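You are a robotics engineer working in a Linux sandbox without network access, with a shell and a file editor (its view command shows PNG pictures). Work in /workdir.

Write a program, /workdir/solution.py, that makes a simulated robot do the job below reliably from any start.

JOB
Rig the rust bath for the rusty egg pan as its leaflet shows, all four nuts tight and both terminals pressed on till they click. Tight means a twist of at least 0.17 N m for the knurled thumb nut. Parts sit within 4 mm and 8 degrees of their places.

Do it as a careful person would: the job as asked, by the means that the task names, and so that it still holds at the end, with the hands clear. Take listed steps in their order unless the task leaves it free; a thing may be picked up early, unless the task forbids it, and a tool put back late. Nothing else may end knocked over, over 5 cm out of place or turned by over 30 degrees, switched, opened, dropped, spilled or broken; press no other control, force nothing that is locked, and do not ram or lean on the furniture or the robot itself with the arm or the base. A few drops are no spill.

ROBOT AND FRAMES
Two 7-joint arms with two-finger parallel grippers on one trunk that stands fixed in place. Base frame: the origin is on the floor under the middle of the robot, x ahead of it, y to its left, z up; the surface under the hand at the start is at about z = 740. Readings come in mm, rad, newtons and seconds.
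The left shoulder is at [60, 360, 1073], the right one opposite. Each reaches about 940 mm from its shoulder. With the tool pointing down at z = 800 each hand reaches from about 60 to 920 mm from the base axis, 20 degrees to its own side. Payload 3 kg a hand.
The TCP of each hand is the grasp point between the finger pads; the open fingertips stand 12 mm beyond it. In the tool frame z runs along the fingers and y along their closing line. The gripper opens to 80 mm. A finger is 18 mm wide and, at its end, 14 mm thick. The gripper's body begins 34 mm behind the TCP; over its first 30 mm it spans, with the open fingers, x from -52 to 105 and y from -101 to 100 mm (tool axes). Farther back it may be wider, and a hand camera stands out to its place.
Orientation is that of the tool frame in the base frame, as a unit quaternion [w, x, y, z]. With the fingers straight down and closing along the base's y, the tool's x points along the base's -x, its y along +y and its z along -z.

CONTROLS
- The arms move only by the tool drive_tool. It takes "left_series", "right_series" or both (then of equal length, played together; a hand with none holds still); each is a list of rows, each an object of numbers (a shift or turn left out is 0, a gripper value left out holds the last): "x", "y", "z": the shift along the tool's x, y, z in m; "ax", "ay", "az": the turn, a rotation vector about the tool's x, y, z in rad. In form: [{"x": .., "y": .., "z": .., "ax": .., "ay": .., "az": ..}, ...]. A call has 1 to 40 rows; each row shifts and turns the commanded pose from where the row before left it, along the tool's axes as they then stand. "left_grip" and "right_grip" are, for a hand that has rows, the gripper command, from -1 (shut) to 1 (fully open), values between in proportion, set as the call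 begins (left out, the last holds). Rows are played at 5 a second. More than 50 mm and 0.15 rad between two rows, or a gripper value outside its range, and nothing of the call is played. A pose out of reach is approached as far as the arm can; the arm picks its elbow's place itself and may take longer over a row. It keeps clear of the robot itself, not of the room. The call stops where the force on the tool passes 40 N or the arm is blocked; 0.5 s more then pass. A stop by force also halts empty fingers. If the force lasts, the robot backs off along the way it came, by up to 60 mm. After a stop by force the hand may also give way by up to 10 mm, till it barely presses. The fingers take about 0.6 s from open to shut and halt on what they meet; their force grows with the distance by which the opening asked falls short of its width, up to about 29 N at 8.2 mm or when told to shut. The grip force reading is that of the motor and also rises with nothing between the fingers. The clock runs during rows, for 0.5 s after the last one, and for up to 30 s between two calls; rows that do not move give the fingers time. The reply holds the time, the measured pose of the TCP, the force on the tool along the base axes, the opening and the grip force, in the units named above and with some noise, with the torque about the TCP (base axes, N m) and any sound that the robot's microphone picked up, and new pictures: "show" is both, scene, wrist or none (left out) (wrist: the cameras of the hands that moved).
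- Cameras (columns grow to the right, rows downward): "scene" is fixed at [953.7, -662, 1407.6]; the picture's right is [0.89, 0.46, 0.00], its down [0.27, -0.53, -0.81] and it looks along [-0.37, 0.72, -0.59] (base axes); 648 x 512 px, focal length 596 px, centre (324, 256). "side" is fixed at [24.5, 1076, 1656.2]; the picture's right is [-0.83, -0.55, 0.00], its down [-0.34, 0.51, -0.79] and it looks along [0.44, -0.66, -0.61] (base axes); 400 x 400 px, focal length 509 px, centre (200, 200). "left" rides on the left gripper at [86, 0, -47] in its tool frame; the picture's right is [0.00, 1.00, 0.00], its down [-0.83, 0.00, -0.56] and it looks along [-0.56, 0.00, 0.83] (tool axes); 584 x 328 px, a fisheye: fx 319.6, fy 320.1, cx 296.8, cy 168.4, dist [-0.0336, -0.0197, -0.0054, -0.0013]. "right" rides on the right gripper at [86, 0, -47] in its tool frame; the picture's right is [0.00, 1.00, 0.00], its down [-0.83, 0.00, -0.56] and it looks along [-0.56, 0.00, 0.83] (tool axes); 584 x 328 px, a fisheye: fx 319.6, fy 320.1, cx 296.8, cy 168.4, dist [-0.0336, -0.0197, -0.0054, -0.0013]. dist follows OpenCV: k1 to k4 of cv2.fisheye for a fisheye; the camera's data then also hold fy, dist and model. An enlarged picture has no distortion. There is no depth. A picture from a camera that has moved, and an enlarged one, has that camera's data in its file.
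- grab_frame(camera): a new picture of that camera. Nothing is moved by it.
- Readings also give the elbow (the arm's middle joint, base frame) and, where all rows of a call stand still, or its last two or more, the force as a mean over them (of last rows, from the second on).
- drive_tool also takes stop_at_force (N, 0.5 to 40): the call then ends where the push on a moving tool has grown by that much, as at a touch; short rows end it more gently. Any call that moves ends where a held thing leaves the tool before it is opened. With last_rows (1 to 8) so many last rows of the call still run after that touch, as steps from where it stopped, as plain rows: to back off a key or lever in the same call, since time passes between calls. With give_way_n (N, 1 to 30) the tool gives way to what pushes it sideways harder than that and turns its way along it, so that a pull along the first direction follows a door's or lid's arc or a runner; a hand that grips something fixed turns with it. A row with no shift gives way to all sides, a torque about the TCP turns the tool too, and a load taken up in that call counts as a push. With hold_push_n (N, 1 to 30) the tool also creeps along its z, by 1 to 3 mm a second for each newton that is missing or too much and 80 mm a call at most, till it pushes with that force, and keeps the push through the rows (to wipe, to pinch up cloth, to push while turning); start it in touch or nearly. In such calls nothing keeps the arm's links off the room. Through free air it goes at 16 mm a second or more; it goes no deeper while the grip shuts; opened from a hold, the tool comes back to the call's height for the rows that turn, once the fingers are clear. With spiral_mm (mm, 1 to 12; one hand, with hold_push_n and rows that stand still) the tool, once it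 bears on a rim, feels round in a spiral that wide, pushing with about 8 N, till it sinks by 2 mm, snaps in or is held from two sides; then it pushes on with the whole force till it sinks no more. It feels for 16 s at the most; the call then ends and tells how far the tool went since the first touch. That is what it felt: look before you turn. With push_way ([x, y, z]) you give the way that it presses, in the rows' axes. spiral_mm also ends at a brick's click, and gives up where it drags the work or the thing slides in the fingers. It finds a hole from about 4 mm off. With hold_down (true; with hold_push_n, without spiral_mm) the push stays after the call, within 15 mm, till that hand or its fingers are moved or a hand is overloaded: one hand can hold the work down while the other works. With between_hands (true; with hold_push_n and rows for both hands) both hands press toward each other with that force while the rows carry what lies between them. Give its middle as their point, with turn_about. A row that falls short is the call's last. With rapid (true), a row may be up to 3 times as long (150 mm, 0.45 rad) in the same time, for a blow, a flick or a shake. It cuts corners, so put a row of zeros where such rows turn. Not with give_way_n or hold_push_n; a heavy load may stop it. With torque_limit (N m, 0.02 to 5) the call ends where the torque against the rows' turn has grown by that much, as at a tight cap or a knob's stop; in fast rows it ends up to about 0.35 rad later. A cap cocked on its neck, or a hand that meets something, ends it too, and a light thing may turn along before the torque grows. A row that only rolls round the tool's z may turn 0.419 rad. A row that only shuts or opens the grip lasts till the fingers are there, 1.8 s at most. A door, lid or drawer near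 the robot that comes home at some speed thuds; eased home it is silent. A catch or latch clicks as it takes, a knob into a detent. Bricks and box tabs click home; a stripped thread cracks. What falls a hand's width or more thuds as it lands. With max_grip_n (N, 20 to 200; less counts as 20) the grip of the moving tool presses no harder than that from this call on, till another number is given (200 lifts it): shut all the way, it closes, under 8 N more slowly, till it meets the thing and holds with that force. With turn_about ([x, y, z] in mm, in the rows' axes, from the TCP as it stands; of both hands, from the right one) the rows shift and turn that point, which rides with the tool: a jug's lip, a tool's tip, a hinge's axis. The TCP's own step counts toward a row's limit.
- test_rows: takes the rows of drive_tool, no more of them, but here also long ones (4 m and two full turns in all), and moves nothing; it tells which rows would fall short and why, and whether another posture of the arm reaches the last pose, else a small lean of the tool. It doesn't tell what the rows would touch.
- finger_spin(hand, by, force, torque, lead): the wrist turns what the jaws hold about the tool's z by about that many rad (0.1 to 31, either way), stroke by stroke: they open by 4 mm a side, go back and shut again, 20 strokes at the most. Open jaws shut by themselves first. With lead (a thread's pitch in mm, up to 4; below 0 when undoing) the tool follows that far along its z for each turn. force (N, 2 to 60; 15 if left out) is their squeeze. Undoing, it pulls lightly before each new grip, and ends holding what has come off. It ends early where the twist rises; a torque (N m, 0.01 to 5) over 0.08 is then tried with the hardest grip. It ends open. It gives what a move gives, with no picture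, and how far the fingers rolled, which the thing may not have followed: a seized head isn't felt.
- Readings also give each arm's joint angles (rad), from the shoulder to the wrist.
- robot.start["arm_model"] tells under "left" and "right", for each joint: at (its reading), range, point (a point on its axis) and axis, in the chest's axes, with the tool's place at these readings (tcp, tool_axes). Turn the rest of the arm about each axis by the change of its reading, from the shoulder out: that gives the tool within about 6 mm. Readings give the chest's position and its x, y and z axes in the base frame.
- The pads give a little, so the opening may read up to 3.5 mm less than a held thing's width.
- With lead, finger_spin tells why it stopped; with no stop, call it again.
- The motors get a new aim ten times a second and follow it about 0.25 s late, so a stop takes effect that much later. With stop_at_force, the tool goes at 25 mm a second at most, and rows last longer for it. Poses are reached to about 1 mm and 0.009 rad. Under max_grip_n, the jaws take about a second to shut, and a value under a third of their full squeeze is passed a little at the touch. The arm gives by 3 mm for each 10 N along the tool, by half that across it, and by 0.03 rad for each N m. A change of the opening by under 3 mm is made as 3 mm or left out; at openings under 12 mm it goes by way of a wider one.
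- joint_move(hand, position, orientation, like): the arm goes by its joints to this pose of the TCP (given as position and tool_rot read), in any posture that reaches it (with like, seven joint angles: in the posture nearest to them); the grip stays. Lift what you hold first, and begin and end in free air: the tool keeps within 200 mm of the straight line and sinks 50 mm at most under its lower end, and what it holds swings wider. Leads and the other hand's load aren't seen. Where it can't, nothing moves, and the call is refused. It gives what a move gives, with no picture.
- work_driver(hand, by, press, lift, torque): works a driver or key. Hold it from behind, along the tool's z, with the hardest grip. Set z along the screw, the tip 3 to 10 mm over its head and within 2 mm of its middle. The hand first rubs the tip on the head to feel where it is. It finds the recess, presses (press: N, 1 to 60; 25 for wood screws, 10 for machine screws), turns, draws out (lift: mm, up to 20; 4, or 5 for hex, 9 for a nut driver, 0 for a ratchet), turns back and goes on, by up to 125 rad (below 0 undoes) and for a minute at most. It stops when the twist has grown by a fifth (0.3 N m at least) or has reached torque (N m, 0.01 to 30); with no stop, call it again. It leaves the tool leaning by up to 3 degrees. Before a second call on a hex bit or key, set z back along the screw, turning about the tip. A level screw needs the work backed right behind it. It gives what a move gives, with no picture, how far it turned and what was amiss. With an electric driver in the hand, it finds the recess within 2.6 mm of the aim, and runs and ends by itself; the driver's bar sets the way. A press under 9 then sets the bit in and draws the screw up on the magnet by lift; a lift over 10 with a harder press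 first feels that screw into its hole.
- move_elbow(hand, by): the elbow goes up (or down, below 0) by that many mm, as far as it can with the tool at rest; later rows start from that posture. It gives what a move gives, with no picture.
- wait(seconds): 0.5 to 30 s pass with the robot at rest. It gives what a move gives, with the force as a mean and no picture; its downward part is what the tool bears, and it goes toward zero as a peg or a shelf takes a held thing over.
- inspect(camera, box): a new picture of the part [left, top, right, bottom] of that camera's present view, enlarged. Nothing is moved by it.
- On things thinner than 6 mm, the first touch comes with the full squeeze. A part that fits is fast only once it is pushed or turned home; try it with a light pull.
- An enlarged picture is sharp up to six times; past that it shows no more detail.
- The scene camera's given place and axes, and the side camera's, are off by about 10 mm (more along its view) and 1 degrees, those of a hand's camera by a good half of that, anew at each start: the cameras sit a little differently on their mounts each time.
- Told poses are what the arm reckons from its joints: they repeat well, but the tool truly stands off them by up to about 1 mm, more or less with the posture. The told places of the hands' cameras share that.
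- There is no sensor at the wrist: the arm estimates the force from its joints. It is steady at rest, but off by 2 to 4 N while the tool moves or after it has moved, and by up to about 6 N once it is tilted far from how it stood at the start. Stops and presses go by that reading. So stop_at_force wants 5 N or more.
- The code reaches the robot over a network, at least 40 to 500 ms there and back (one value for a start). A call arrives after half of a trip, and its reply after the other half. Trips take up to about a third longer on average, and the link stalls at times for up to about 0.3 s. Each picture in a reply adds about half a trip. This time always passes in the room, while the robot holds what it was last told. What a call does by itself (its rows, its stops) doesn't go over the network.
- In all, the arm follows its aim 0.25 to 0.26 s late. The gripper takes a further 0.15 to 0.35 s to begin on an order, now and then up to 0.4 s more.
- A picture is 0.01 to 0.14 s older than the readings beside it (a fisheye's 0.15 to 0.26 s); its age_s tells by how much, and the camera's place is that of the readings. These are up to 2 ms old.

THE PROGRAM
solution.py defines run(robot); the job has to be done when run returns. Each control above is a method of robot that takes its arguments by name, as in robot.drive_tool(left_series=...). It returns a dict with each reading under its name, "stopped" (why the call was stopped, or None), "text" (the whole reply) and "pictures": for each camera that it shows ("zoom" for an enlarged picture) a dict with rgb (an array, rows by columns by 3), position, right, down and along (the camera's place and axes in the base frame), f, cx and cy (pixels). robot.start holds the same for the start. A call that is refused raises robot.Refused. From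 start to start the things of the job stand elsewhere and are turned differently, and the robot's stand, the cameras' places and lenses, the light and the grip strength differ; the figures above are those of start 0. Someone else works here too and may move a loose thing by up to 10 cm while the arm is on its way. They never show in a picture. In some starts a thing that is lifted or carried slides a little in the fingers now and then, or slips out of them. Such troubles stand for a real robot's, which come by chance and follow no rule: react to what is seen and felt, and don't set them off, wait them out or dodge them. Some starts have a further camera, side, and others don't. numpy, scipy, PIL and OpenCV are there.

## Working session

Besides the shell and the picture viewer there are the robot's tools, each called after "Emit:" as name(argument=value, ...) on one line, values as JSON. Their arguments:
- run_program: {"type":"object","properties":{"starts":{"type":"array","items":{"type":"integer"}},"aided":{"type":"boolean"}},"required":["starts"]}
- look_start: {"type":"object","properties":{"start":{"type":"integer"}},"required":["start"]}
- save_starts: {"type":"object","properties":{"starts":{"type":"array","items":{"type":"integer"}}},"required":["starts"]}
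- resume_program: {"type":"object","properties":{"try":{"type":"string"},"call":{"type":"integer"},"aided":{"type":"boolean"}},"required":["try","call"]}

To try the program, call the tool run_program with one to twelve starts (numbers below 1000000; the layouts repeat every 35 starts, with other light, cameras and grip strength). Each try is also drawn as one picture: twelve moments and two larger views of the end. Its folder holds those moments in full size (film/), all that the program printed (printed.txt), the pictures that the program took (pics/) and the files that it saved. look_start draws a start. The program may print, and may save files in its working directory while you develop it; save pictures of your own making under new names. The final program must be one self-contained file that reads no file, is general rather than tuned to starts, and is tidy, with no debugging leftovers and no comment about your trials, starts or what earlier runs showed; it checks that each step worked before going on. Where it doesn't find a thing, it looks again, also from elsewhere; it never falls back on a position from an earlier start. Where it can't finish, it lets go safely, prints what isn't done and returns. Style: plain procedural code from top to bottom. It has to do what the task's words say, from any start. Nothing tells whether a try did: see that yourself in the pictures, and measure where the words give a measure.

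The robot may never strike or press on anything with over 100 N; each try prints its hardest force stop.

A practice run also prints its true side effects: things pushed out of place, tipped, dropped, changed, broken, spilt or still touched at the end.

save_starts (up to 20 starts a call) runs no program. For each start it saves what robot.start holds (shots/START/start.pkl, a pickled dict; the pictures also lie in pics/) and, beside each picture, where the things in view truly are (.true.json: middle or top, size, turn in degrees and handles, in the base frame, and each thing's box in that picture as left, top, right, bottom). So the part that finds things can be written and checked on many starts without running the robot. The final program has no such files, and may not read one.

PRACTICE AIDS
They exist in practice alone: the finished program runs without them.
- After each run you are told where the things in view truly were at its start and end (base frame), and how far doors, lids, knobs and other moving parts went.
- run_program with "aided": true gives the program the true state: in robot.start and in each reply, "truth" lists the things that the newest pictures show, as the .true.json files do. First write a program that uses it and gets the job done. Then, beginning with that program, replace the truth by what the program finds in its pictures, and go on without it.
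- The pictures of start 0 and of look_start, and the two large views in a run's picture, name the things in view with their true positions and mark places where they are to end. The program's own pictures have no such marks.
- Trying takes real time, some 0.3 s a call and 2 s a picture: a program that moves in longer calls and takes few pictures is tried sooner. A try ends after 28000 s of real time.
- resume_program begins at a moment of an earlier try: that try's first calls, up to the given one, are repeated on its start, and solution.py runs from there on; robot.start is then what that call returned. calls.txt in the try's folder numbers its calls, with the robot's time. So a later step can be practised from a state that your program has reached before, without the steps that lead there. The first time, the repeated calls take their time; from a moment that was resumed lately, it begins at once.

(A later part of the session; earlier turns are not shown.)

Emit:
run_program(starts=[300,301,302,303,304,305,306,307,308,309,310,311])

```text
start 300: the program ran to its end; ended at 1796 s after 737 calls; force stops 0; side effects: none; picture: runs/037_start300/film.png
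truly, at the start (base frame, mm): plastic screen middle [608.0, 55.0, 814.0], turned -90.0 degrees; plastic screen middle [663.0, 55.0, 814.0], turned -90.0 degrees; steel anode middle [495.0, -130.0, 825.0], turned -90.0 degrees; steel anode middle [495.0, -185.0, 825.0], turned -90.0 degrees; steel anode middle [495.0, -240.0, 825.0], turned -90.0 degrees; steel anode middle [495.0, -295.0, 825.0], turned -90.0 degrees; rusty egg pan middle [600.0, -170.0, 840.0], turned -90.0 degrees; wooden bridge middle [587.0, 330.0, 772.0], turned -90.0 degrees; short copper link middle [380.0, 330.0, 767.0], turned -90.0 degrees; short copper link middle [428.0, 330.0, 767.0], turned -90.0 degrees; long copper link middle [476.0, 330.0, 767.0], turned -90.0 degrees; copper terminal link middle [524.0, 330.0, 775.0], turned -90.0 degrees; stem thermometer middle [683.0, -320.0, 764.0], turned 18.0 degrees; knurled thumb nut middle [346.0, -59.0, 760.0], turned 12.0 degrees; knurled thumb nut middle [534.0, -244.0, 760.0], turned -130.0 degrees; knurled thumb nut middle [592.0, -253.0, 760.0], turned 17.0 degrees
truly, at the end (base frame, mm): plastic screen middle [428.0, 54.0, 828.0], turned -90.0 degrees; plastic screen middle [492.0, 54.0, 828.0], turned -90.0 degrees; steel anode middle [518.0, 145.0, 839.0], turned -95.0 degrees; steel anode middle [402.0, 145.0, 839.0], turned -95.0 degrees; steel anode middle [518.0, -35.0, 839.0], turned -95.0 degrees; steel anode middle [402.0, -35.0, 839.0], turned -95.0 degrees; rusty egg pan middle [461.0, 55.0, 854.0], turned -90.0 degrees; wooden bridge middle [461.0, 56.0, 878.0], turned -90.0 degrees; short copper link middle [460.0, 146.0, 899.0], turned 0.0 degrees; short copper link middle [460.0, -35.0, 899.0], turned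 0.0 degrees; long copper link middle [519.0, 56.0, 902.0], turned -90.0 degrees; copper terminal link middle [402.0, 56.0, 910.0], turned -90.0 degrees; stem thermometer middle [461.0, -4.0, 856.0], turned -133.0 degrees; knurled thumb nut middle [402.0, -35.0, 912.0], turned 87.0 degrees; knurled thumb nut middle [518.0, 145.0, 912.0], turned -74.0 degrees; knurled thumb nut middle [518.0, -35.0, 912.0], turned -112.0 degrees
The rust bath is rigged.

start 301: the program ran to its end; ended at 1523 s after 587 calls; force stops 0; side effects: none; picture: runs/037_start301/film.png
truly, at the start (base frame, mm): plastic screen middle [658.0, 105.0, 814.0], turned -90.0 degrees; plastic screen middle [713.0, 105.0, 814.0], turned -90.0 degrees; steel anode middle [545.0, -80.0, 825.0], turned -90.0 degrees; steel anode middle [545.0, -135.0, 825.0], turned -90.0 degrees; steel anode middle [545.0, -190.0, 825.0], turned -90.0 degrees; steel anode middle [545.0, -245.0, 825.0], turned -90.0 degrees; rusty egg pan middle [650.0, -120.0, 840.0], turned -90.0 degrees; wooden bridge middle [637.0, 380.0, 772.0], turned -90.0 degrees; short copper link middle [430.0, 380.0, 767.0], turned -90.0 degrees; short copper link middle [478.0, 380.0, 767.0], turned -90.0 degrees; long copper link middle [526.0, 380.0, 767.0], turned -90.0 degrees; copper terminal link middle [574.0, 380.0, 775.0], turned -90.0 degrees; stem thermometer middle [612.0, -238.0, 764.0], turned 29.0 degrees; knurled thumb nut middle [476.0, -201.0, 760.0], turned -110.0 degrees; knurled thumb nut middle [713.0, -72.0, 760.0], turned -23.0 degrees; knurled thumb nut middle [592.0, -179.0, 760.0], turned 109.0 degrees
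truly, at the end (base frame, mm): plastic screen middle [477.0, 106.0, 828.0], turned -90.0 degrees; plastic screen middle [543.0, 106.0, 828.0], turned -90.0 degrees; steel anode middle [568.0, 195.0, 839.0], turned -95.0 degrees; steel anode middle [452.0, 195.0, 839.0], turned -95.0 degrees; steel anode middle [568.0, 15.0, 839.0], turned -95.0 degrees; steel anode middle [452.0, 15.0, 839.0], turned -93.0 degrees; rusty egg pan middle [511.0, 105.0, 854.0], turned -90.0 degrees; wooden bridge middle [510.0, 105.0, 878.0], turned -90.0 degrees; short copper link middle [510.0, 194.0, 899.0], turned 0.0 degrees; short copper link middle [509.0, 15.0, 899.0], turned 0.0 degrees; long copper link middle [568.0, 106.0, 902.0], turned -90.0 degrees; copper terminal link middle [452.0, 106.0, 910.0], turned -90.0 degrees; stem thermometer middle [511.0, 46.0, 856.0], turned 165.0 degrees; knurled thumb nut middle [568.0, 15.0, 912.0], turned -117.0 degrees; knurled thumb nut middle [452.0, 195.0, 912.0], turned -46.0 degrees; knurled thumb nut middle [568.0, 195.0, 912.0], turned 130.0 degrees
The rust bath is rigged.

start 302: the program ran to its end; ended at 1722 s after 695 calls; force stops 0; side effects: none; picture: runs/037_start302/film.png
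truly, at the start (base frame, mm): plastic screen middle [658.0, 155.0, 814.0], turned -90.0 degrees; plastic screen middle [713.0, 155.0, 814.0], turned -90.0 degrees; steel anode middle [545.0, -30.0, 825.0], turned -90.0 degrees; steel anode middle [545.0, -85.0, 825.0], turned -90.0 degrees; steel anode middle [545.0, -140.0, 825.0], turned -90.0 degrees; steel anode middle [545.0, -195.0, 825.0], turned -90.0 degrees; rusty egg pan middle [650.0, -70.0, 840.0], turned -90.0 degrees; wooden bridge middle [637.0, 430.0, 772.0], turned -90.0 degrees; short copper link middle [430.0, 430.0, 767.0], turned -90.0 degrees; short copper link middle [478.0, 430.0, 767.0], turned -90.0 degrees; long copper link middle [526.0, 430.0, 767.0], turned -90.0 degrees; copper terminal link middle [574.0, 430.0, 775.0], turned -90.0 degrees; stem thermometer middle [505.0, -39.0, 764.0], turned -17.0 degrees; knurled thumb nut middle [690.0, -180.0, 760.0], turned 37.0 degrees; knurled thumb nut middle [504.0, -262.0, 760.0], turned 136.0 degrees; knurled thumb nut middle [617.0, -247.0, 760.0], turned 15.0 degrees
truly, at the end (base frame, mm): plastic screen middle [478.0, 156.0, 828.0], turned -90.0 degrees; plastic screen middle [542.0, 156.0, 828.0], turned -90.0 degrees; steel anode middle [568.0, 245.0, 839.0], turned -95.0 degrees; steel anode middle [452.0, 245.0, 839.0], turned -95.0 degrees; steel anode middle [568.0, 65.0, 839.0], turned -95.0 degrees; steel anode middle [452.0, 65.0, 839.0], turned -94.0 degrees; rusty egg pan middle [511.0, 155.0, 854.0], turned -90.0 degrees; wooden bridge middle [510.0, 154.0, 878.0], turned -90.0 degrees; short copper link middle [511.0, 245.0, 899.0], turned 0.0 degrees; short copper link middle [510.0, 66.0, 899.0], turned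 0.0 degrees; long copper link middle [569.0, 156.0, 902.0], turned -90.0 degrees; copper terminal link middle [452.0, 156.0, 910.0], turned -90.0 degrees; stem thermometer middle [510.0, 94.0, 856.0], turned 166.0 degrees; knurled thumb nut middle [568.0, 65.0, 912.0], turned 92.0 degrees; knurled thumb nut middle [452.0, 65.0, 912.0], turned 136.0 degrees; knurled thumb nut middle [568.0, 245.0, 912.0], turned 17.0 degrees
Trying again: the black cap slipped out of the fingers.
Trying again: the black cap slipped out of the fingers.
The rust bath is rigged.

start 303: the program ran to its end; ended at 1987 s after 761 calls; force stops 0; side effects: none; picture: runs/037_start303/film.png
truly, at the start (base frame, mm): plastic screen middle [658.0, 105.0, 814.0], turned -90.0 degrees; plastic screen middle [713.0, 105.0, 814.0], turned -90.0 degrees; steel anode middle [545.0, -80.0, 825.0], turned -90.0 degrees; steel anode middle [545.0, -135.0, 825.0], turned -90.0 degrees; steel anode middle [545.0, -190.0, 825.0], turned -90.0 degrees; steel anode middle [545.0, -245.0, 825.0], turned -90.0 degrees; rusty egg pan middle [650.0, -120.0, 840.0], turned -90.0 degrees; wooden bridge middle [637.0, 380.0, 772.0], turned -90.0 degrees; short copper link middle [430.0, 380.0, 767.0], turned -90.0 degrees; short copper link middle [478.0, 380.0, 767.0], turned -90.0 degrees; long copper link middle [526.0, 380.0, 767.0], turned -90.0 degrees; copper terminal link middle [574.0, 380.0, 775.0], turned -90.0 degrees; stem thermometer middle [713.0, -71.0, 764.0], turned 151.0 degrees; knurled thumb nut middle [381.0, -247.0, 752.0], turned -87.0 degrees; knurled thumb nut middle [458.0, -310.0, 760.0], turned -120.0 degrees; knurled thumb nut middle [679.0,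 -278.0, 760.0], turned -127.0 degrees
truly, at the end (base frame, mm): plastic screen middle [477.0, 105.0, 828.0], turned -90.0 degrees; plastic screen middle [543.0, 104.0, 828.0], turned -90.0 degrees; steel anode middle [568.0, 195.0, 839.0], turned -95.0 degrees; steel anode middle [452.0, 195.0, 839.0], turned -95.0 degrees; steel anode middle [568.0, 15.0, 839.0], turned -95.0 degrees; steel anode middle [452.0, 15.0, 839.0], turned -94.0 degrees; rusty egg pan middle [511.0, 105.0, 854.0], turned -90.0 degrees; wooden bridge middle [511.0, 104.0, 878.0], turned -90.0 degrees; short copper link middle [511.0, 195.0, 899.0], turned 0.0 degrees; short copper link middle [511.0, 15.0, 899.0], turned 0.0 degrees; long copper link middle [569.0, 106.0, 902.0], turned -90.0 degrees; copper terminal link middle [453.0, 106.0, 910.0], turned -90.0 degrees; stem thermometer middle [512.0, 46.0, 856.0], turned -145.0 degrees; knurled thumb nut middle [452.0, 195.0, 912.0], turned -159.0 degrees; knurled thumb nut middle [568.0, 15.0, 912.0], turned -138.0 degrees; knurled thumb nut middle [452.0, 15.0, 912.0], turned -58.0 degrees
Trying again: the nut 2 slipped out of the fingers.
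Trying again: the red cap is no longer where it was.
The rust bath is rigged.

start 304: the program ran to its end; ended at 1607 s after 610 calls; force stops 0; side effects: none; picture: runs/037_start304/film.png
truly, at the start (base frame, mm): plastic screen middle [608.0, 5.0, 814.0], turned -90.0 degrees; plastic screen middle [663.0, 5.0, 814.0], turned -90.0 degrees; steel anode middle [495.0, -180.0, 825.0], turned -90.0 degrees; steel anode middle [495.0, -235.0, 825.0], turned -90.0 degrees; steel anode middle [495.0, -290.0, 825.0], turned -90.0 degrees; steel anode middle [495.0, -345.0, 825.0], turned -90.0 degrees; rusty egg pan middle [600.0, -220.0, 840.0], turned -90.0 degrees; wooden bridge middle [587.0, 280.0, 772.0], turned -90.0 degrees; short copper link middle [380.0, 280.0, 767.0], turned -90.0 degrees; short copper link middle [428.0, 280.0, 767.0], turned -90.0 degrees; long copper link middle [476.0, 280.0, 767.0], turned -90.0 degrees; copper terminal link middle [524.0, 280.0, 775.0], turned -90.0 degrees; stem thermometer middle [667.0, -185.0, 764.0], turned 10.0 degrees; knurled thumb nut middle [396.0, -399.0, 760.0], turned -169.0 degrees; knurled thumb nut middle [334.0, -64.0, 752.0], turned 169.0 degrees; knurled thumb nut middle [435.0, -217.0, 760.0], turned -150.0 degrees
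truly, at the end (base frame, mm): plastic screen middle [428.0, 6.0, 828.0], turned -90.0 degrees; plastic screen middle [493.0, 4.0, 828.0], turned -90.0 degrees; steel anode middle [518.0, 95.0, 839.0], turned -95.0 degrees; steel anode middle [402.0, 95.0, 839.0], turned -93.0 degrees; steel anode middle [518.0, -85.0, 839.0], turned -95.0 degrees; steel anode middle [402.0, -85.0, 839.0], turned -95.0 degrees; rusty egg pan middle [460.0, 5.0, 854.0], turned -90.0 degrees; wooden bridge middle [461.0, 5.0, 878.0], turned -90.0 degrees; short copper link middle [461.0, 94.0, 899.0], turned 0.0 degrees; short copper link middle [461.0, -84.0, 899.0], turned 0.0 degrees; long copper link middle [519.0, 6.0, 902.0], turned -90.0 degrees; copper terminal link middle [403.0, 4.0, 910.0], turned -90.0 degrees; stem thermometer middle [461.0, -55.0, 856.0], turned -45.0 degrees; knurled thumb nut middle [518.0, -85.0, 912.0], turned -152.0 degrees; knurled thumb nut middle [402.0, -85.0, 912.0], turned -142.0 degrees; knurled thumb nut middle [518.0, 95.0, 912.0], turned -137.0 degrees
The rust bath is rigged.

start 305: the program ran to its end; ended at 1362 s after 597 calls; force stops 1, the hardest at 67 N; side effects: none; picture: runs/037_start305/film.png
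truly, at the start (base frame, mm): plastic screen middle [608.0, 105.0, 814.0], turned -90.0 degrees; plastic screen middle [663.0, 105.0, 814.0], turned -90.0 degrees; steel anode middle [495.0, -80.0, 825.0], turned -90.0 degrees; steel anode middle [495.0, -135.0, 825.0], turned -90.0 degrees; steel anode middle [495.0, -190.0, 825.0], turned -90.0 degrees; steel anode middle [495.0, -245.0, 825.0], turned -90.0 degrees; rusty egg pan middle [600.0, -120.0, 840.0], turned -90.0 degrees; wooden bridge middle [587.0, 380.0, 772.0], turned -90.0 degrees; short copper link middle [380.0, 380.0, 767.0], turned -90.0 degrees; short copper link middle [428.0, 380.0, 767.0], turned -90.0 degrees; long copper link middle [476.0, 380.0, 767.0], turned -90.0 degrees; copper terminal link middle [524.0, 380.0, 775.0], turned -90.0 degrees; stem thermometer middle [419.0, -157.0, 764.0], turned -76.0 degrees; knurled thumb nut middle [489.0, -293.0, 760.0], turned 39.0 degrees; knurled thumb nut middle [584.0, -35.0, 760.0], turned 119.0 degrees; knurled thumb nut middle [462.0, -162.0, 760.0], turned -102.0 degrees
truly, at the end (base frame, mm): plastic screen middle [427.0, 106.0, 828.0], turned -90.0 degrees; plastic screen middle [494.0, 105.0, 828.0], turned -90.0 degrees; steel anode middle [518.0, 195.0, 839.0], turned -90.0 degrees; steel anode middle [402.0, 195.0, 839.0], turned -90.0 degrees; steel anode middle [518.0, 15.0, 839.0], turned -90.0 degrees; steel anode middle [402.0, 15.0, 839.0], turned -90.0 degrees; rusty egg pan middle [460.0, 105.0, 854.0], turned -90.0 degrees; wooden bridge middle [545.0, 345.0, 780.0], turned -82.0 degrees; short copper link middle [380.0, 380.0, 767.0], turned -90.0 degrees; short copper link middle [428.0, 380.0, 767.0],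 turned -90.0 degrees; long copper link middle [476.0, 380.0, 767.0], turned -90.0 degrees; copper terminal link middle [524.0, 380.0, 775.0], turned -90.0 degrees; stem thermometer middle [420.0, -159.0, 764.0], turned -75.0 degrees; knurled thumb nut middle [489.0, -293.0, 760.0], turned 39.0 degrees; knurled thumb nut middle [584.0, -35.0, 760.0], turned 119.0 degrees; knurled thumb nut middle [462.0, -162.0, 760.0], turned -102.0 degrees
Trying again: the bridge slipped out of the fingers.
Trying again: the fingers cannot get at the bridge.
Trying again: the fingers cannot get at the bridge.
Trying again: the fingers cannot get at the bridge.
Trying again: the fingers cannot get at the bridge.
Trying again: the fingers cannot get at the bridge.
Trying again: the fingers cannot get at the bridge.
Stopping: the bridge could not be fitted.
Not done: bridge, thermometer, short link 1, short link 2, long link, terminal link, nut 1, nut 2, nut 3, nut 4, black cap, red cap

start 306: the program ran to its end; ended at 1695 s after 639 calls; force stops 0; side effects: none; picture: runs/037_start306/film.png
truly, at the start (base frame, mm): plastic screen middle [608.0, 55.0, 814.0], turned -90.0 degrees; plastic screen middle [663.0, 55.0, 814.0], turned -90.0 degrees; steel anode middle [495.0, -130.0, 825.0], turned -90.0 degrees; steel anode middle [495.0, -185.0, 825.0], turned -90.0 degrees; steel anode middle [495.0, -240.0, 825.0], turned -90.0 degrees; steel anode middle [495.0, -295.0, 825.0], turned -90.0 degrees; rusty egg pan middle [600.0, -170.0, 840.0], turned -90.0 degrees; wooden bridge middle [587.0, 330.0, 772.0], turned -90.0 degrees; short copper link middle [380.0, 330.0, 767.0], turned -90.0 degrees; short copper link middle [428.0, 330.0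, 767.0], turned -90.0 degrees; long copper link middle [476.0, 330.0, 767.0], turned -90.0 degrees; copper terminal link middle [524.0, 330.0, 775.0], turned -90.0 degrees; stem thermometer middle [669.0, -247.0, 764.0], turned 166.0 degrees; knurled thumb nut middle [399.0, -248.0, 760.0], turned 0.0 degrees; knurled thumb nut middle [531.0, -224.0, 760.0], turned 20.0 degrees; knurled thumb nut middle [508.0, -337.0, 760.0], turned -159.0 degrees
truly, at the end (base frame, mm): plastic screen middle [428.0, 55.0, 828.0], turned -90.0 degrees; plastic screen middle [492.0, 54.0, 828.0], turned -90.0 degrees; steel anode middle [518.0, 145.0, 839.0], turned -94.0 degrees; steel anode middle [402.0, 145.0, 839.0], turned -94.0 degrees; steel anode middle [518.0, -35.0, 839.0], turned -95.0 degrees; steel anode middle [402.0, -35.0, 839.0], turned -94.0 degrees; rusty egg pan middle [461.0, 55.0, 854.0], turned -90.0 degrees; wooden bridge middle [461.0, 55.0, 878.0], turned -90.0 degrees; short copper link middle [460.0, 144.0, 899.0], turned 0.0 degrees; short copper link middle [461.0, -35.0, 899.0], turned 0.0 degrees; long copper link middle [518.0, 56.0, 902.0], turned -90.0 degrees; copper terminal link middle [403.0, 55.0, 910.0], turned -90.0 degrees; stem thermometer middle [462.0, -5.0, 856.0], turned -115.0 degrees; knurled thumb nut middle [402.0, 145.0, 912.0], turned 0.0 degrees; knurled thumb nut middle [518.0, 145.0, 912.0], turned 70.0 degrees; knurled thumb nut middle [402.0, -35.0, 912.0], turned 167.0 degrees
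The rust bath is rigged.

start 307: the program ran to its end; ended at 1685 s after 601 calls; force stops 0; side effects: none; picture: runs/037_start307/film.png
truly, at the start (base frame, mm): plastic screen middle [608.0, 55.0, 814.0], turned -90.0 degrees; plastic screen middle [663.0, 55.0, 814.0], turned -90.0 degrees; steel anode middle [495.0, -130.0, 825.0], turned -90.0 degrees; steel anode middle [495.0, -185.0, 825.0], turned -90.0 degrees; steel anode middle [495.0, -240.0, 825.0], turned -90.0 degrees; steel anode middle [495.0, -295.0, 825.0], turned -90.0 degrees; rusty egg pan middle [600.0, -170.0, 840.0], turned -90.0 degrees; wooden bridge middle [587.0, 330.0, 772.0], turned -90.0 degrees; short copper link middle [380.0, 330.0, 767.0], turned -90.0 degrees; short copper link middle [428.0, 330.0, 767.0], turned -90.0 degrees; long copper link middle [476.0, 330.0, 767.0], turned -90.0 degrees; copper terminal link middle [524.0, 330.0, 775.0], turned -90.0 degrees; stem thermometer middle [655.0, -128.0, 764.0], turned -16.0 degrees; knurled thumb nut middle [545.0, -361.0, 760.0], turned -80.0 degrees; knurled thumb nut middle [423.0, -276.0, 760.0], turned 115.0 degrees; knurled thumb nut middle [375.0, -184.0, 760.0], turned 146.0 degrees
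truly, at the end (base frame, mm): plastic screen middle [427.0, 55.0, 828.0], turned -90.0 degrees; plastic screen middle [492.0, 54.0, 828.0], turned -90.0 degrees; steel anode middle [518.0, 145.0, 839.0], turned -95.0 degrees; steel anode middle [402.0, 145.0, 839.0], turned -95.0 degrees; steel anode middle [518.0, -35.0, 839.0], turned -95.0 degrees; steel anode middle [402.0, -35.0, 839.0], turned -94.0 degrees; rusty egg pan middle [461.0, 55.0, 854.0], turned -90.0 degrees; wooden bridge middle [461.0, 54.0, 878.0], turned -90.0 degrees; short copper link middle [461.0, 144.0, 899.0], turned 0.0 degrees; short copper link middle [459.0, -35.0, 899.0], turned 0.0 degrees; long copper link middle [519.0, 56.0, 902.0], turned -90.0 degrees; copper terminal link middle [402.0, 55.0, 910.0], turned -89.0 degrees; stem thermometer middle [461.0, -6.0, 856.0], turned -174.0 degrees; knurled thumb nut middle [402.0, 145.0, 912.0], turned -136.0 degrees; knurled thumb nut middle [518.0, -35.0, 912.0], turned 111.0 degrees; knurled thumb nut middle [402.0, -35.0, 912.0], turned 64.0 degrees
The rust bath is rigged.

start 308: the program ran to its end; ended at 1783 s after 678 calls; force stops 0; side effects: none; picture: runs/037_start308/film.png
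truly, at the start (base frame, mm): plastic screen middle [608.0, 105.0, 814.0], turned -90.0 degrees; plastic screen middle [663.0, 105.0, 814.0], turned -90.0 degrees; steel anode middle [495.0, -80.0, 825.0], turned -90.0 degrees; steel anode middle [495.0, -135.0, 825.0], turned -90.0 degrees; steel anode middle [495.0, -190.0, 825.0], turned -90.0 degrees; steel anode middle [495.0, -245.0, 825.0], turned -90.0 degrees; rusty egg pan middle [600.0, -120.0, 840.0], turned -90.0 degrees; wooden bridge middle [587.0, 380.0, 772.0], turned -90.0 degrees; short copper link middle [380.0, 380.0, 767.0], turned -90.0 degrees; short copper link middle [428.0, 380.0, 767.0], turned -90.0 degrees; long copper link middle [476.0, 380.0, 767.0], turned -90.0 degrees; copper terminal link middle [524.0, 380.0, 775.0], turned -90.0 degrees; stem thermometer middle [468.0, -300.0, 764.0], turned 69.0 degrees; knurled thumb nut middle [435.0, -244.0, 760.0], turned -25.0 degrees; knurled thumb nut middle [333.0, -138.0, 752.0], turned 92.0 degrees; knurled thumb nut middle [457.0, -100.0, 760.0], turned -59.0 degrees
truly, at the end (base frame, mm): plastic screen middle [428.0, 105.0, 828.0], turned -90.0 degrees; plastic screen middle [492.0, 105.0, 828.0], turned -90.0 degrees; steel anode middle [518.0, 195.0, 839.0], turned -95.0 degrees; steel anode middle [402.0, 195.0, 839.0], turned -95.0 degrees; steel anode middle [518.0, 15.0, 839.0], turned -95.0 degrees; steel anode middle [402.0, 15.0, 839.0], turned -94.0 degrees; rusty egg pan middle [461.0, 105.0, 854.0], turned -90.0 degrees; wooden bridge middle [460.0, 105.0, 878.0], turned -90.0 degrees; short copper link middle [461.0, 195.0, 899.0], turned 0.0 degrees; short copper link middle [461.0, 15.0, 899.0], turned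 0.0 degrees; long copper link middle [519.0, 106.0, 902.0], turned -90.0 degrees; copper terminal link middle [403.0, 106.0, 910.0], turned -90.0 degrees; stem thermometer middle [461.0, 46.0, 856.0], turned -25.0 degrees; knurled thumb nut middle [518.0, 195.0, 912.0], turned 17.0 degrees; knurled thumb nut middle [402.0, 15.0, 912.0], turned 15.0 degrees; knurled thumb nut middle [518.0, 15.0, 912.0], turned -69.0 degrees
Trying again: the anode 2 slipped out of the fingers.
The rust bath is rigged.

start 309: the program ran to its end; ended at 1863 s after 626 calls; force stops 0; side effects: none; picture: runs/037_start309/film.png
truly, at the start (base frame, mm): plastic screen middle [708.0, 55.0, 814.0], turned -90.0 degrees; plastic screen middle [763.0, 55.0, 814.0], turned -90.0 degrees; steel anode middle [595.0, -130.0, 825.0], turned -90.0 degrees; steel anode middle [595.0, -185.0, 825.0], turned -90.0 degrees; steel anode middle [595.0, -240.0, 825.0], turned -90.0 degrees; steel anode middle [595.0, -295.0, 825.0], turned -90.0 degrees; rusty egg pan middle [700.0, -170.0, 840.0], turned -90.0 degrees; wooden bridge middle [687.0, 330.0, 772.0], turned -90.0 degrees; short copper link middle [480.0, 330.0, 767.0], turned -90.0 degrees; short copper link middle [528.0, 330.0, 767.0], turned -90.0 degrees; long copper link middle [576.0, 330.0, 767.0], turned -90.0 degrees; copper terminal link middle [624.0, 330.0, 775.0], turned -90.0 degrees; stem thermometer middle [725.0, -315.0, 764.0], turned -54.0 degrees; knurled thumb nut middle [527.0, 214.0, 760.0], turned 10.0 degrees; knurled thumb nut middle [639.0, -217.0, 760.0], turned -115.0 degrees; knurled thumb nut middle [680.0, -353.0, 760.0], turned -104.0 degrees
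truly, at the end (base frame, mm): plastic screen middle [528.0, 54.0, 828.0], turned -90.0 degrees; plastic screen middle [593.0, 54.0, 828.0], turned -90.0 degrees; steel anode middle [618.0, 145.0, 839.0], turned -95.0 degrees; steel anode middle [502.0, 145.0, 839.0], turned -94.0 degrees; steel anode middle [618.0, -35.0, 839.0], turned -95.0 degrees; steel anode middle [502.0, -35.0, 839.0], turned -93.0 degrees; rusty egg pan middle [561.0, 55.0, 854.0], turned -90.0 degrees; wooden bridge middle [560.0, 54.0, 878.0], turned -90.0 degrees; short copper link middle [561.0, 145.0, 899.0], turned 0.0 degrees; short copper link middle [560.0, -35.0, 899.0], turned 0.0 degrees; long copper link middle [619.0, 56.0, 902.0], turned -90.0 degrees; copper terminal link middle [503.0, 56.0, 910.0], turned -90.0 degrees; stem thermometer middle [561.0, -5.0, 856.0], turned 174.0 degrees; knurled thumb nut middle [502.0, 145.0, 912.0], turned 76.0 degrees; knurled thumb nut middle [618.0, 145.0, 912.0], turned -74.0 degrees; knurled thumb nut middle [618.0, -35.0, 912.0], turned -85.0 degrees
The rust bath is rigged.

start 310: the program ran to its end; ended at 510 s after 341 calls; force stops 0; side effects: none; picture: runs/037_start310/film.png
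truly, at the start (base frame, mm): plastic screen middle [708.0, 205.0, 814.0], turned -90.0 degrees; plastic screen middle [763.0, 205.0, 814.0], turned -90.0 degrees; steel anode middle [595.0, 20.0, 825.0], turned -90.0 degrees; steel anode middle [595.0, -35.0, 825.0], turned -90.0 degrees; steel anode middle [595.0, -90.0, 825.0], turned -90.0 degrees; steel anode middle [595.0, -145.0, 825.0], turned -90.0 degrees; rusty egg pan middle [700.0, -20.0, 840.0], turned -90.0 degrees; wooden bridge middle [687.0, 480.0, 772.0], turned -90.0 degrees; short copper link middle [480.0, 480.0, 767.0], turned -90.0 degrees; short copper link middle [528.0, 480.0, 767.0], turned -90.0 degrees; long copper link middle [576.0, 480.0, 767.0], turned -90.0 degrees; copper terminal link middle [624.0, 480.0, 775.0], turned -90.0 degrees; stem thermometer middle [743.0, -85.0, 764.0], turned 35.0 degrees; knurled thumb nut middle [510.0, 50.0, 760.0], turned 74.0 degrees; knurled thumb nut middle [740.0, -17.0, 760.0], turned 86.0 degrees; knurled thumb nut middle [659.0, -81.0, 760.0], turned 159.0 degrees
truly, at the end (base frame, mm): plastic screen middle [527.0, 206.0, 828.0], turned -90.0 degrees; plastic screen middle [592.0, 205.0, 828.0], turned -90.0 degrees; steel anode middle [618.0, 296.0, 839.0], turned -90.0 degrees; steel anode middle [510.0, -97.0, 825.0], turned -129.0 degrees; steel anode middle [594.0, -90.0, 825.0], turned -90.0 degrees; steel anode middle [594.0, -145.0, 825.0], turned -90.0 degrees; rusty egg pan middle [560.0, 205.0, 854.0], turned -90.0 degrees; wooden bridge middle [687.0, 480.0, 772.0], turned -90.0 degrees; short copper link middle [480.0, 480.0, 767.0], turned -90.0 degrees; short copper link middle [528.0, 480.0, 767.0], turned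 -90.0 degrees; long copper link middle [576.0, 480.0, 767.0], turned -90.0 degrees; copper terminal link middle [624.0, 480.0, 775.0], turned -90.0 degrees; stem thermometer middle [743.0, -86.0, 764.0], turned 35.0 degrees; knurled thumb nut middle [509.0, 50.0, 760.0], turned 74.0 degrees; knurled thumb nut middle [739.0, -17.0, 760.0], turned 86.0 degrees; knurled thumb nut middle [658.0, -81.0, 760.0], turned 159.0 degrees
Trying again: the screen 2 slipped out of the fingers.
Trying again: the right arm does not get to where it is wanted.
Trying again: the right arm does not get to where it is wanted.
Trying again: the right arm does not get to where it is wanted.
Trying again: the right arm does not get to where it is wanted.
Trying again: the right arm does not get to where it is wanted.
Trying again: the right arm does not get to where it is wanted.
Stopping: the anode 2 could not be fitted.
Not done: anode 2, anode 3, anode 4, bridge, thermometer, short link 1, short link 2, long link, terminal link, nut 1, nut 2, nut 3, nut 4, black cap, red cap

start 311: the program ran to its end; ended at 1545 s after 623 calls; force stops 0; side effects: none; picture: runs/037_start311/film.png
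truly, at the start (base frame, mm): plastic screen middle [612.0, 55.0, 814.0], turned -90.0 degrees; plastic screen middle [667.0, 55.0, 814.0], turned -90.0 degrees; steel anode middle [495.0, -130.0, 825.0], turned -90.0 degrees; steel anode middle [495.0, -185.0, 825.0], turned -90.0 degrees; steel anode middle [495.0, -240.0, 825.0], turned -90.0 degrees; steel anode middle [495.0, -295.0, 825.0], turned -90.0 degrees; rusty egg pan middle [600.0, -170.0, 840.0], turned -90.0 degrees; wooden bridge middle [587.0, 330.0, 772.0], turned -90.0 degrees; short copper link middle [380.0, 330.0, 767.0], turned -90.0 degrees; short copper link middle [428.0, 330.0, 767.0], turned -90.0 degrees; long copper link middle [476.0, 330.0, 767.0], turned -90.0 degrees; copper terminal link middle [524.0, 330.0, 775.0], turned -90.0 degrees; stem thermometer middle [558.0, -292.0, 764.0], turned 28.0 degrees; knurled thumb nut middle [574.0, -89.0, 760.0], turned 114.0 degrees; knurled thumb nut middle [504.0, -354.0, 760.0], turned -42.0 degrees; knurled thumb nut middle [580.0, -10.0, 760.0], turned -1.0 degrees
truly, at the end (base frame, mm): plastic screen middle [427.0, 56.0, 828.0], turned -90.0 degrees; plastic screen middle [492.0, 54.0, 828.0], turned -90.0 degrees; steel anode middle [518.0, 145.0, 839.0], turned -95.0 degrees; steel anode middle [402.0, 145.0, 839.0], turned -95.0 degrees; steel anode middle [518.0, -35.0, 839.0], turned -95.0 degrees; steel anode middle [402.0, -35.0, 839.0], turned -93.0 degrees; rusty egg pan middle [461.0, 55.0, 854.0], turned -90.0 degrees; wooden bridge middle [460.0, 54.0, 878.0], turned -90.0 degrees; short copper link middle [461.0, 145.0, 899.0], turned 1.0 degrees; short copper link middle [460.0, -34.0, 899.0], turned 0.0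 degrees; long copper link middle [519.0, 56.0, 902.0], turned -90.0 degrees; copper terminal link middle [402.0, 56.0, 910.0], turned -90.0 degrees; stem thermometer middle [461.0, -4.0, 856.0], turned -5.0 degrees; knurled thumb nut middle [518.0, -35.0, 912.0], turned 49.0 degrees; knurled thumb nut middle [402.0, -35.0, 912.0], turned -86.0 degrees; knurled thumb nut middle [518.0, 145.0, 912.0], turned -68.0 degrees
The rust bath is rigged.
```

```bash
cd /workdir; head -5 runs/037_start310/calls.txt | cut -c1-250; wc -l runs/037_start310/calls.txt; awk 'NR>=95 && NR<=215' runs/037_start310/calls.txt | cut -c1-150 | grep -v test_rows | head -100
```

```text
1 3.7 s drive_tool
2 5.7 s drive_tool
3 5.8 s inspect
4 9.1 s drive_tool
5 9.3 s inspect
341 runs/037_start310/calls.txt
95 163.5 s drive_tool
96 165.3 s drive_tool
97 165.4 s inspect
98 165.6 s inspect
100 168.4 s drive_tool
102 172.1 s drive_tool
104 176.1 s drive_tool
105 176.3 s inspect
106 177.7 s move_elbow
107 179.0 s drive_tool
108 180.2 s drive_tool
109 180.3 s inspect
110 182.8 s drive_tool
111 184.1 s drive_tool
112 185.8 s drive_tool
113 189.9 s drive_tool
115 193.5 s drive_tool
116 193.8 s inspect
117 194.0 s inspect
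118 196.1 s drive_tool
119 202.0 s drive_tool
120 203.5 s drive_tool
121 203.6 s inspect
122 203.8 s inspect
123 206.1 s drive_tool
124 207.8 s drive_tool
125 207.9 s inspect
126 208.2 s inspect
128 211.9 s drive_tool
130 215.5 s drive_tool
131 215.6 s inspect
132 217.6 s drive_tool
133 218.7 s drive_tool
134 218.8 s inspect
135 221.4 s drive_tool
136 222.6 s drive_tool
137 224.3 s drive_tool
138 228.0 s drive_tool
139 228.8 s drive_tool
140 232.2 s drive_tool
141 233.8 s drive_tool
142 234.0 s inspect
143 235.1 s drive_tool
144 237.4 s drive_tool
145 239.1 s drive_tool
146 240.6 s drive_tool
147 242.3 s drive_tool
148 245.8 s drive_tool
150 248.7 s drive_tool
151 248.8 s inspect
153 252.8 s drive_tool
154 252.9 s inspect
157 258.0 s drive_tool
158 259.1 s drive_tool
159 260.1 s drive_tool
160 260.3 s inspect
161 262.9 s drive_tool
162 263.9 s drive_tool
163 265.4 s drive_tool
164 269.2 s drive_tool
165 270.1 s drive_tool
166 273.2 s drive_tool
167 274.9 s drive_tool
168 275.0 s inspect
169 276.2 s drive_tool
170 277.6 s drive_tool
171 278.7 s drive_tool
172 279.8 s drive_tool
173 282.0 s drive_tool
174 283.4 s drive_tool
175 285.1 s drive_tool
176 286.8 s drive_tool
178 289.1 s drive_tool
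179 289.2 s inspect
181 293.1 s drive_tool
182 293.2 s inspect
185 296.9 s drive_tool
186 298.0 s drive_tool
187 299.1 s drive_tool
188 299.2 s inspect
189 301.8 s drive_tool
190 303.1 s drive_tool
191 304.7 s drive_tool
192 309.1 s drive_tool
193 310.1 s move_elbow
194 311.0 s drive_tool
195 312.0 s move_elbow
196 315.4 s drive_tool
197 317.1 s drive_tool
198 317.2 s inspect
199 318.4 s drive_tool
200 319.9 s drive_tool
201 320.9 s drive_tool
202 322.0 s drive_tool
203 323.4 s drive_tool
204 324.5 s drive_tool
205 325.5 s drive_tool
206 326.9 s drive_tool
207 328.0 s drive_tool
208 329.1 s drive_tool
```

View /workdir/runs/037_start305/film.png

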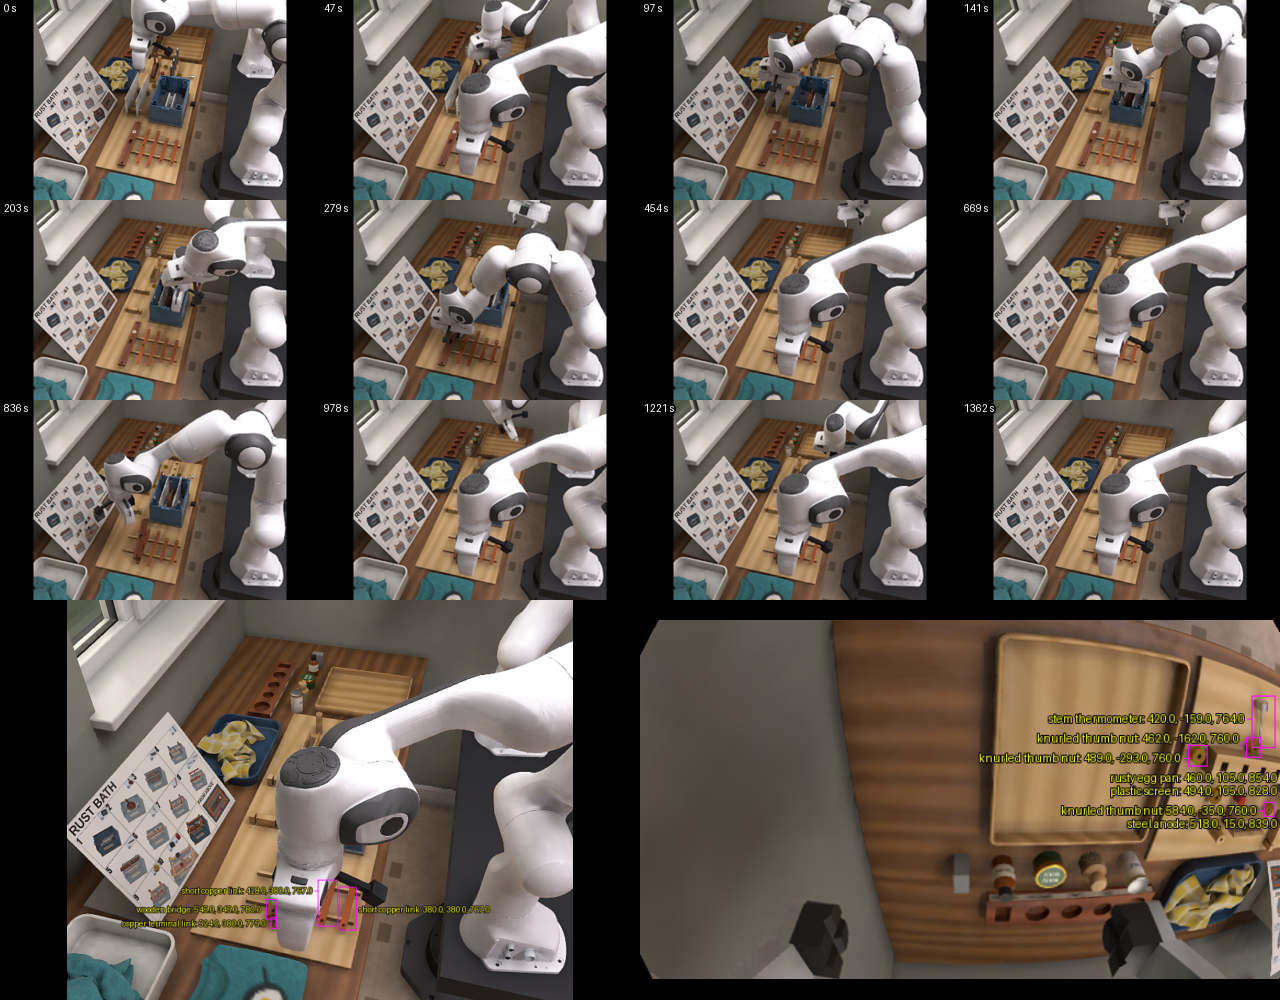

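```bash
cd /workdir; cat tmp/pv.py; cat tmp/fv.py; awk 'NR>=195 && NR<=300' runs/037_start305/calls.txt | grep -v test_rows | awk '{printf "%s:%s:%s ", $1,$2,substr($4,1,5)}'; echo; ls runs/037_start305/pics | grep zoom.png | sort -n | tr '\n' ' ' | cut -c1-1500
```

```text
# pv.py RUN cols scale a b : zoom pictures of a final-build run by call number
import sys,glob,os,cv2
sys.path.insert(0,'/workdir/tmp'); from mont import mont
d=sorted(glob.glob(f'/workdir/runs/{sys.argv[1]}*'))[-1]
num=lambda f:int(os.path.basename(f).split('_')[0])
a=sys.argv[4]
fs=sorted(glob.glob(d+'/pics/*_zoom.png'),key=num)
fs=[f for f in fs if (num(f) in map(int,a.split(',')) if ',' in a else int(a)<=num(f)<=int(sys.argv[5]))]
ims=[]
for f in fs:
    i=cv2.imread(f)[::-1,::-1].copy(); cv2.putText(i,str(num(f)),(5,40),0,1.4,(0,255,255),3); ims.append(i)
cv2.imwrite('/workdir/tmp/a.png',mont(ims,int(sys.argv[2]),float(sys.argv[3]))); print([num(f) for f in fs])
# views of a final-build run, calibrated offline. setup(run, origin); fview(n, hand)
exec(open('/workdir/tmp/lib.py').read())
class _R: pass
LINK['robot']=_R(); LINK['robot'].start=pickle.load(open(sorted(glob.glob('/workdir/shots/*/start.pkl'))[0],'rb'))
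FV={}
def fview(n,hand='right',w=80):
    p=json.load(open(f"{FV['d']}/pics/{n:03d}_zoom.json")); p['rgb']=cv2.imread(f"{FV['d']}/pics/{n:03d}_zoom.png")[:,:,::-1].copy()
    cam=frame(p['position']); cam[:3,:3]=Rotation.from_matrix(np.column_stack([p['right'],p['down'],p['along']])).as_matrix()
    T=cam@inv(TOLD_CAMERA); x,y,z,ww=Rotation.from_matrix(T[:3,:3]).as_quat()
    NOW.update({hand+'_position':T[:3,3],hand+'_tool_rot':[ww,x,y,z],hand+'_gripper_width':w,
      OTHER[hand]+'_position':[400,630*SIDE[OTHER[hand]],1100],OTHER[hand]+'_tool_rot':[0,0,1,0],OTHER[hand]+'_gripper_width':80})
    return make_view(p,hand)
def setup(run,org,skip=0):
    FV['d']=d=rundir(run); lay_out_kit()
    ns=sorted(int(os.path.basename(f).split('_')[0]) for f in glob.glob(d+'/pics/*_zoom.png'))
    if os.path.exists(d+'/cal.pkl'):
        for a,b in zip((BASE,MOUNT,TINT),pickle.load(open(d+'/cal.pkl','rb'))): a.update(b)
        return ns
    for h in OTHER: BASE[h]=shift(*org,752); MOUNT[h]=np.eye(4)
    for h,k in (('left',ns[skip:skip+4]),("right",ns[skip+4:skip+8])):
        views=[fview(n,h) for n in k]; b,m,q=best_calibration(views,BASE[h])
        BASE[h],MOUNT[h]=b,m; TINT[h]=board_tint(h,views); print(h,q,b[:3,3])
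    pickle.dump((BASE,MOUNT,TINT),open(d+'/cal.pkl','wb')); return ns
def seated(upto):
    for n,p in PARTS.items():
        if n==upto: break
        p.update(pose=p['seat'],done=True)
195:300.6:drive 196:300.7:inspe 198:308.8:drive 199:308.9:inspe 201:312.8:drive 202:312.9:inspe 204:327.2:drive 205:328.7:move_ 206:328.9:inspe 208:331.2:drive 209:331.4:inspe 211:333.4:drive 212:333.5:inspe 214:335.9:drive 215:336.0:inspe 216:340.2:drive 218:344.6:drive 219:344.7:inspe 221:347.1:drive 222:347.2:inspe 224:349.4:drive 225:349.5:inspe 227:351.9:drive 228:352.1:inspe 230:384.4:drive 231:384.5:inspe 233:389.7:drive 234:389.8:inspe 236:406.2:drive 237:407.6:move_ 238:407.7:inspe 240:413.9:drive 241:414.9:move_ 242:416.0:drive 243:416.1:inspe 244:430.7:drive 245:432.1:drive 247:435.7:drive 248:436.8:move_ 250:439.4:drive 252:442.9:drive 253:443.0:inspe 254:446.0:drive 256:449.2:drive 257:449.3:inspe 259:454.5:drive 260:454.6:inspe 261:467.7:drive 263:472.0:drive 264:472.1:inspe 266:474.5:drive 267:474.6:inspe 269:476.6:drive 270:476.8:inspe 272:479.2:drive 273:479.3:inspe 274:483.5:drive 276:488.0:drive 277:488.1:inspe 279:490.5:drive 280:491.9:move_ 281:492.0:inspe 282:493.3:move_ 284:495.2:drive 285:495.3:inspe 287:497.7:drive 288:497.8:inspe 290:530.1:drive 291:530.2:inspe 293:535.4:drive 294:535.6:inspe 296:550.7:drive 297:550.8:inspe 299:556.0:drive 300:556.1:inspe 
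004_zoom.png 006_zoom.png 009_zoom.png 011_zoom.png 015_zoom.png 018_zoom.png 020_zoom.png 023_zoom.png 031_zoom.png 033_zoom.png 040_zoom.png 041_zoom.png 046_zoom.png 047_zoom.png 051_zoom.png 052_zoom.png 058_zoom.png 061_zoom.png 069_zoom.png 070_zoom.png 076_zoom.png 077_zoom.png 081_zoom.png 082_zoom.png 085_zoom.png 090_zoom.png 096_zoom.png 097_zoom.png 102_zoom.png 103_zoom.png 106_zoom.png 107_zoom.png 113_zoom.png 116_zoom.png 122_zoom.png 123_zoom.png 128_zoom.png 129_zoom.png 133_zoom.png 134_zoom.png 137_zoom.png 140_zoom.png 146_zoom.png 147_zoom.png 152_zoom.png 153_zoom.png 156_zoom.png 157_zoom.png 160_zoom.png 164_zoom.png 169_zoom.png 170_zoom.png 175_zoom.png 176_zoom.png 179_zoom.png 180_zoom.png 184_zoom.png 186_zoom.png 192_zoom.png 193_zoom.png 197_zoom.png 198_zoom.png 201_zoom.png 202_zoom.png 208_zoom.png 211_zoom.png 221_zoom.png 226_zoom.png 229_zoom.png 232_zoom.png 236_zoom.png 240_zoom.png 244_zoom.png 247_zoom.png 250_zoom.png 254_zoom.png 257_zoom.png 261_zoom.png 264_zoom.png 268_zoom.png 271_zoom.png 276_zoom.png 281_zoom.png 292_zoom.png 296_zoom.png 300_zoom.png 304_zoom.png 307_zoom.png 310_zoom.png 314_zoom.png 318_zoom.png 322_zoom.png 326_zoom.png 329_zoom.png 333_zoom.png 336_zoom.png 339_zoom.png 343_zoom.png 352_zoom.png 357_zoom.png 361_zoom.png 364_zoom.png 367_zoom.png 377_zoom.png 381_zoom.png 384_zoom.png 394_zoom.png 398_zoom.png 401_zoom.png 405_zoom.png 408_zoom.png 412_zoom.png 415_zoom.png 418_zoom.png 421_zoom.png 426_z
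```

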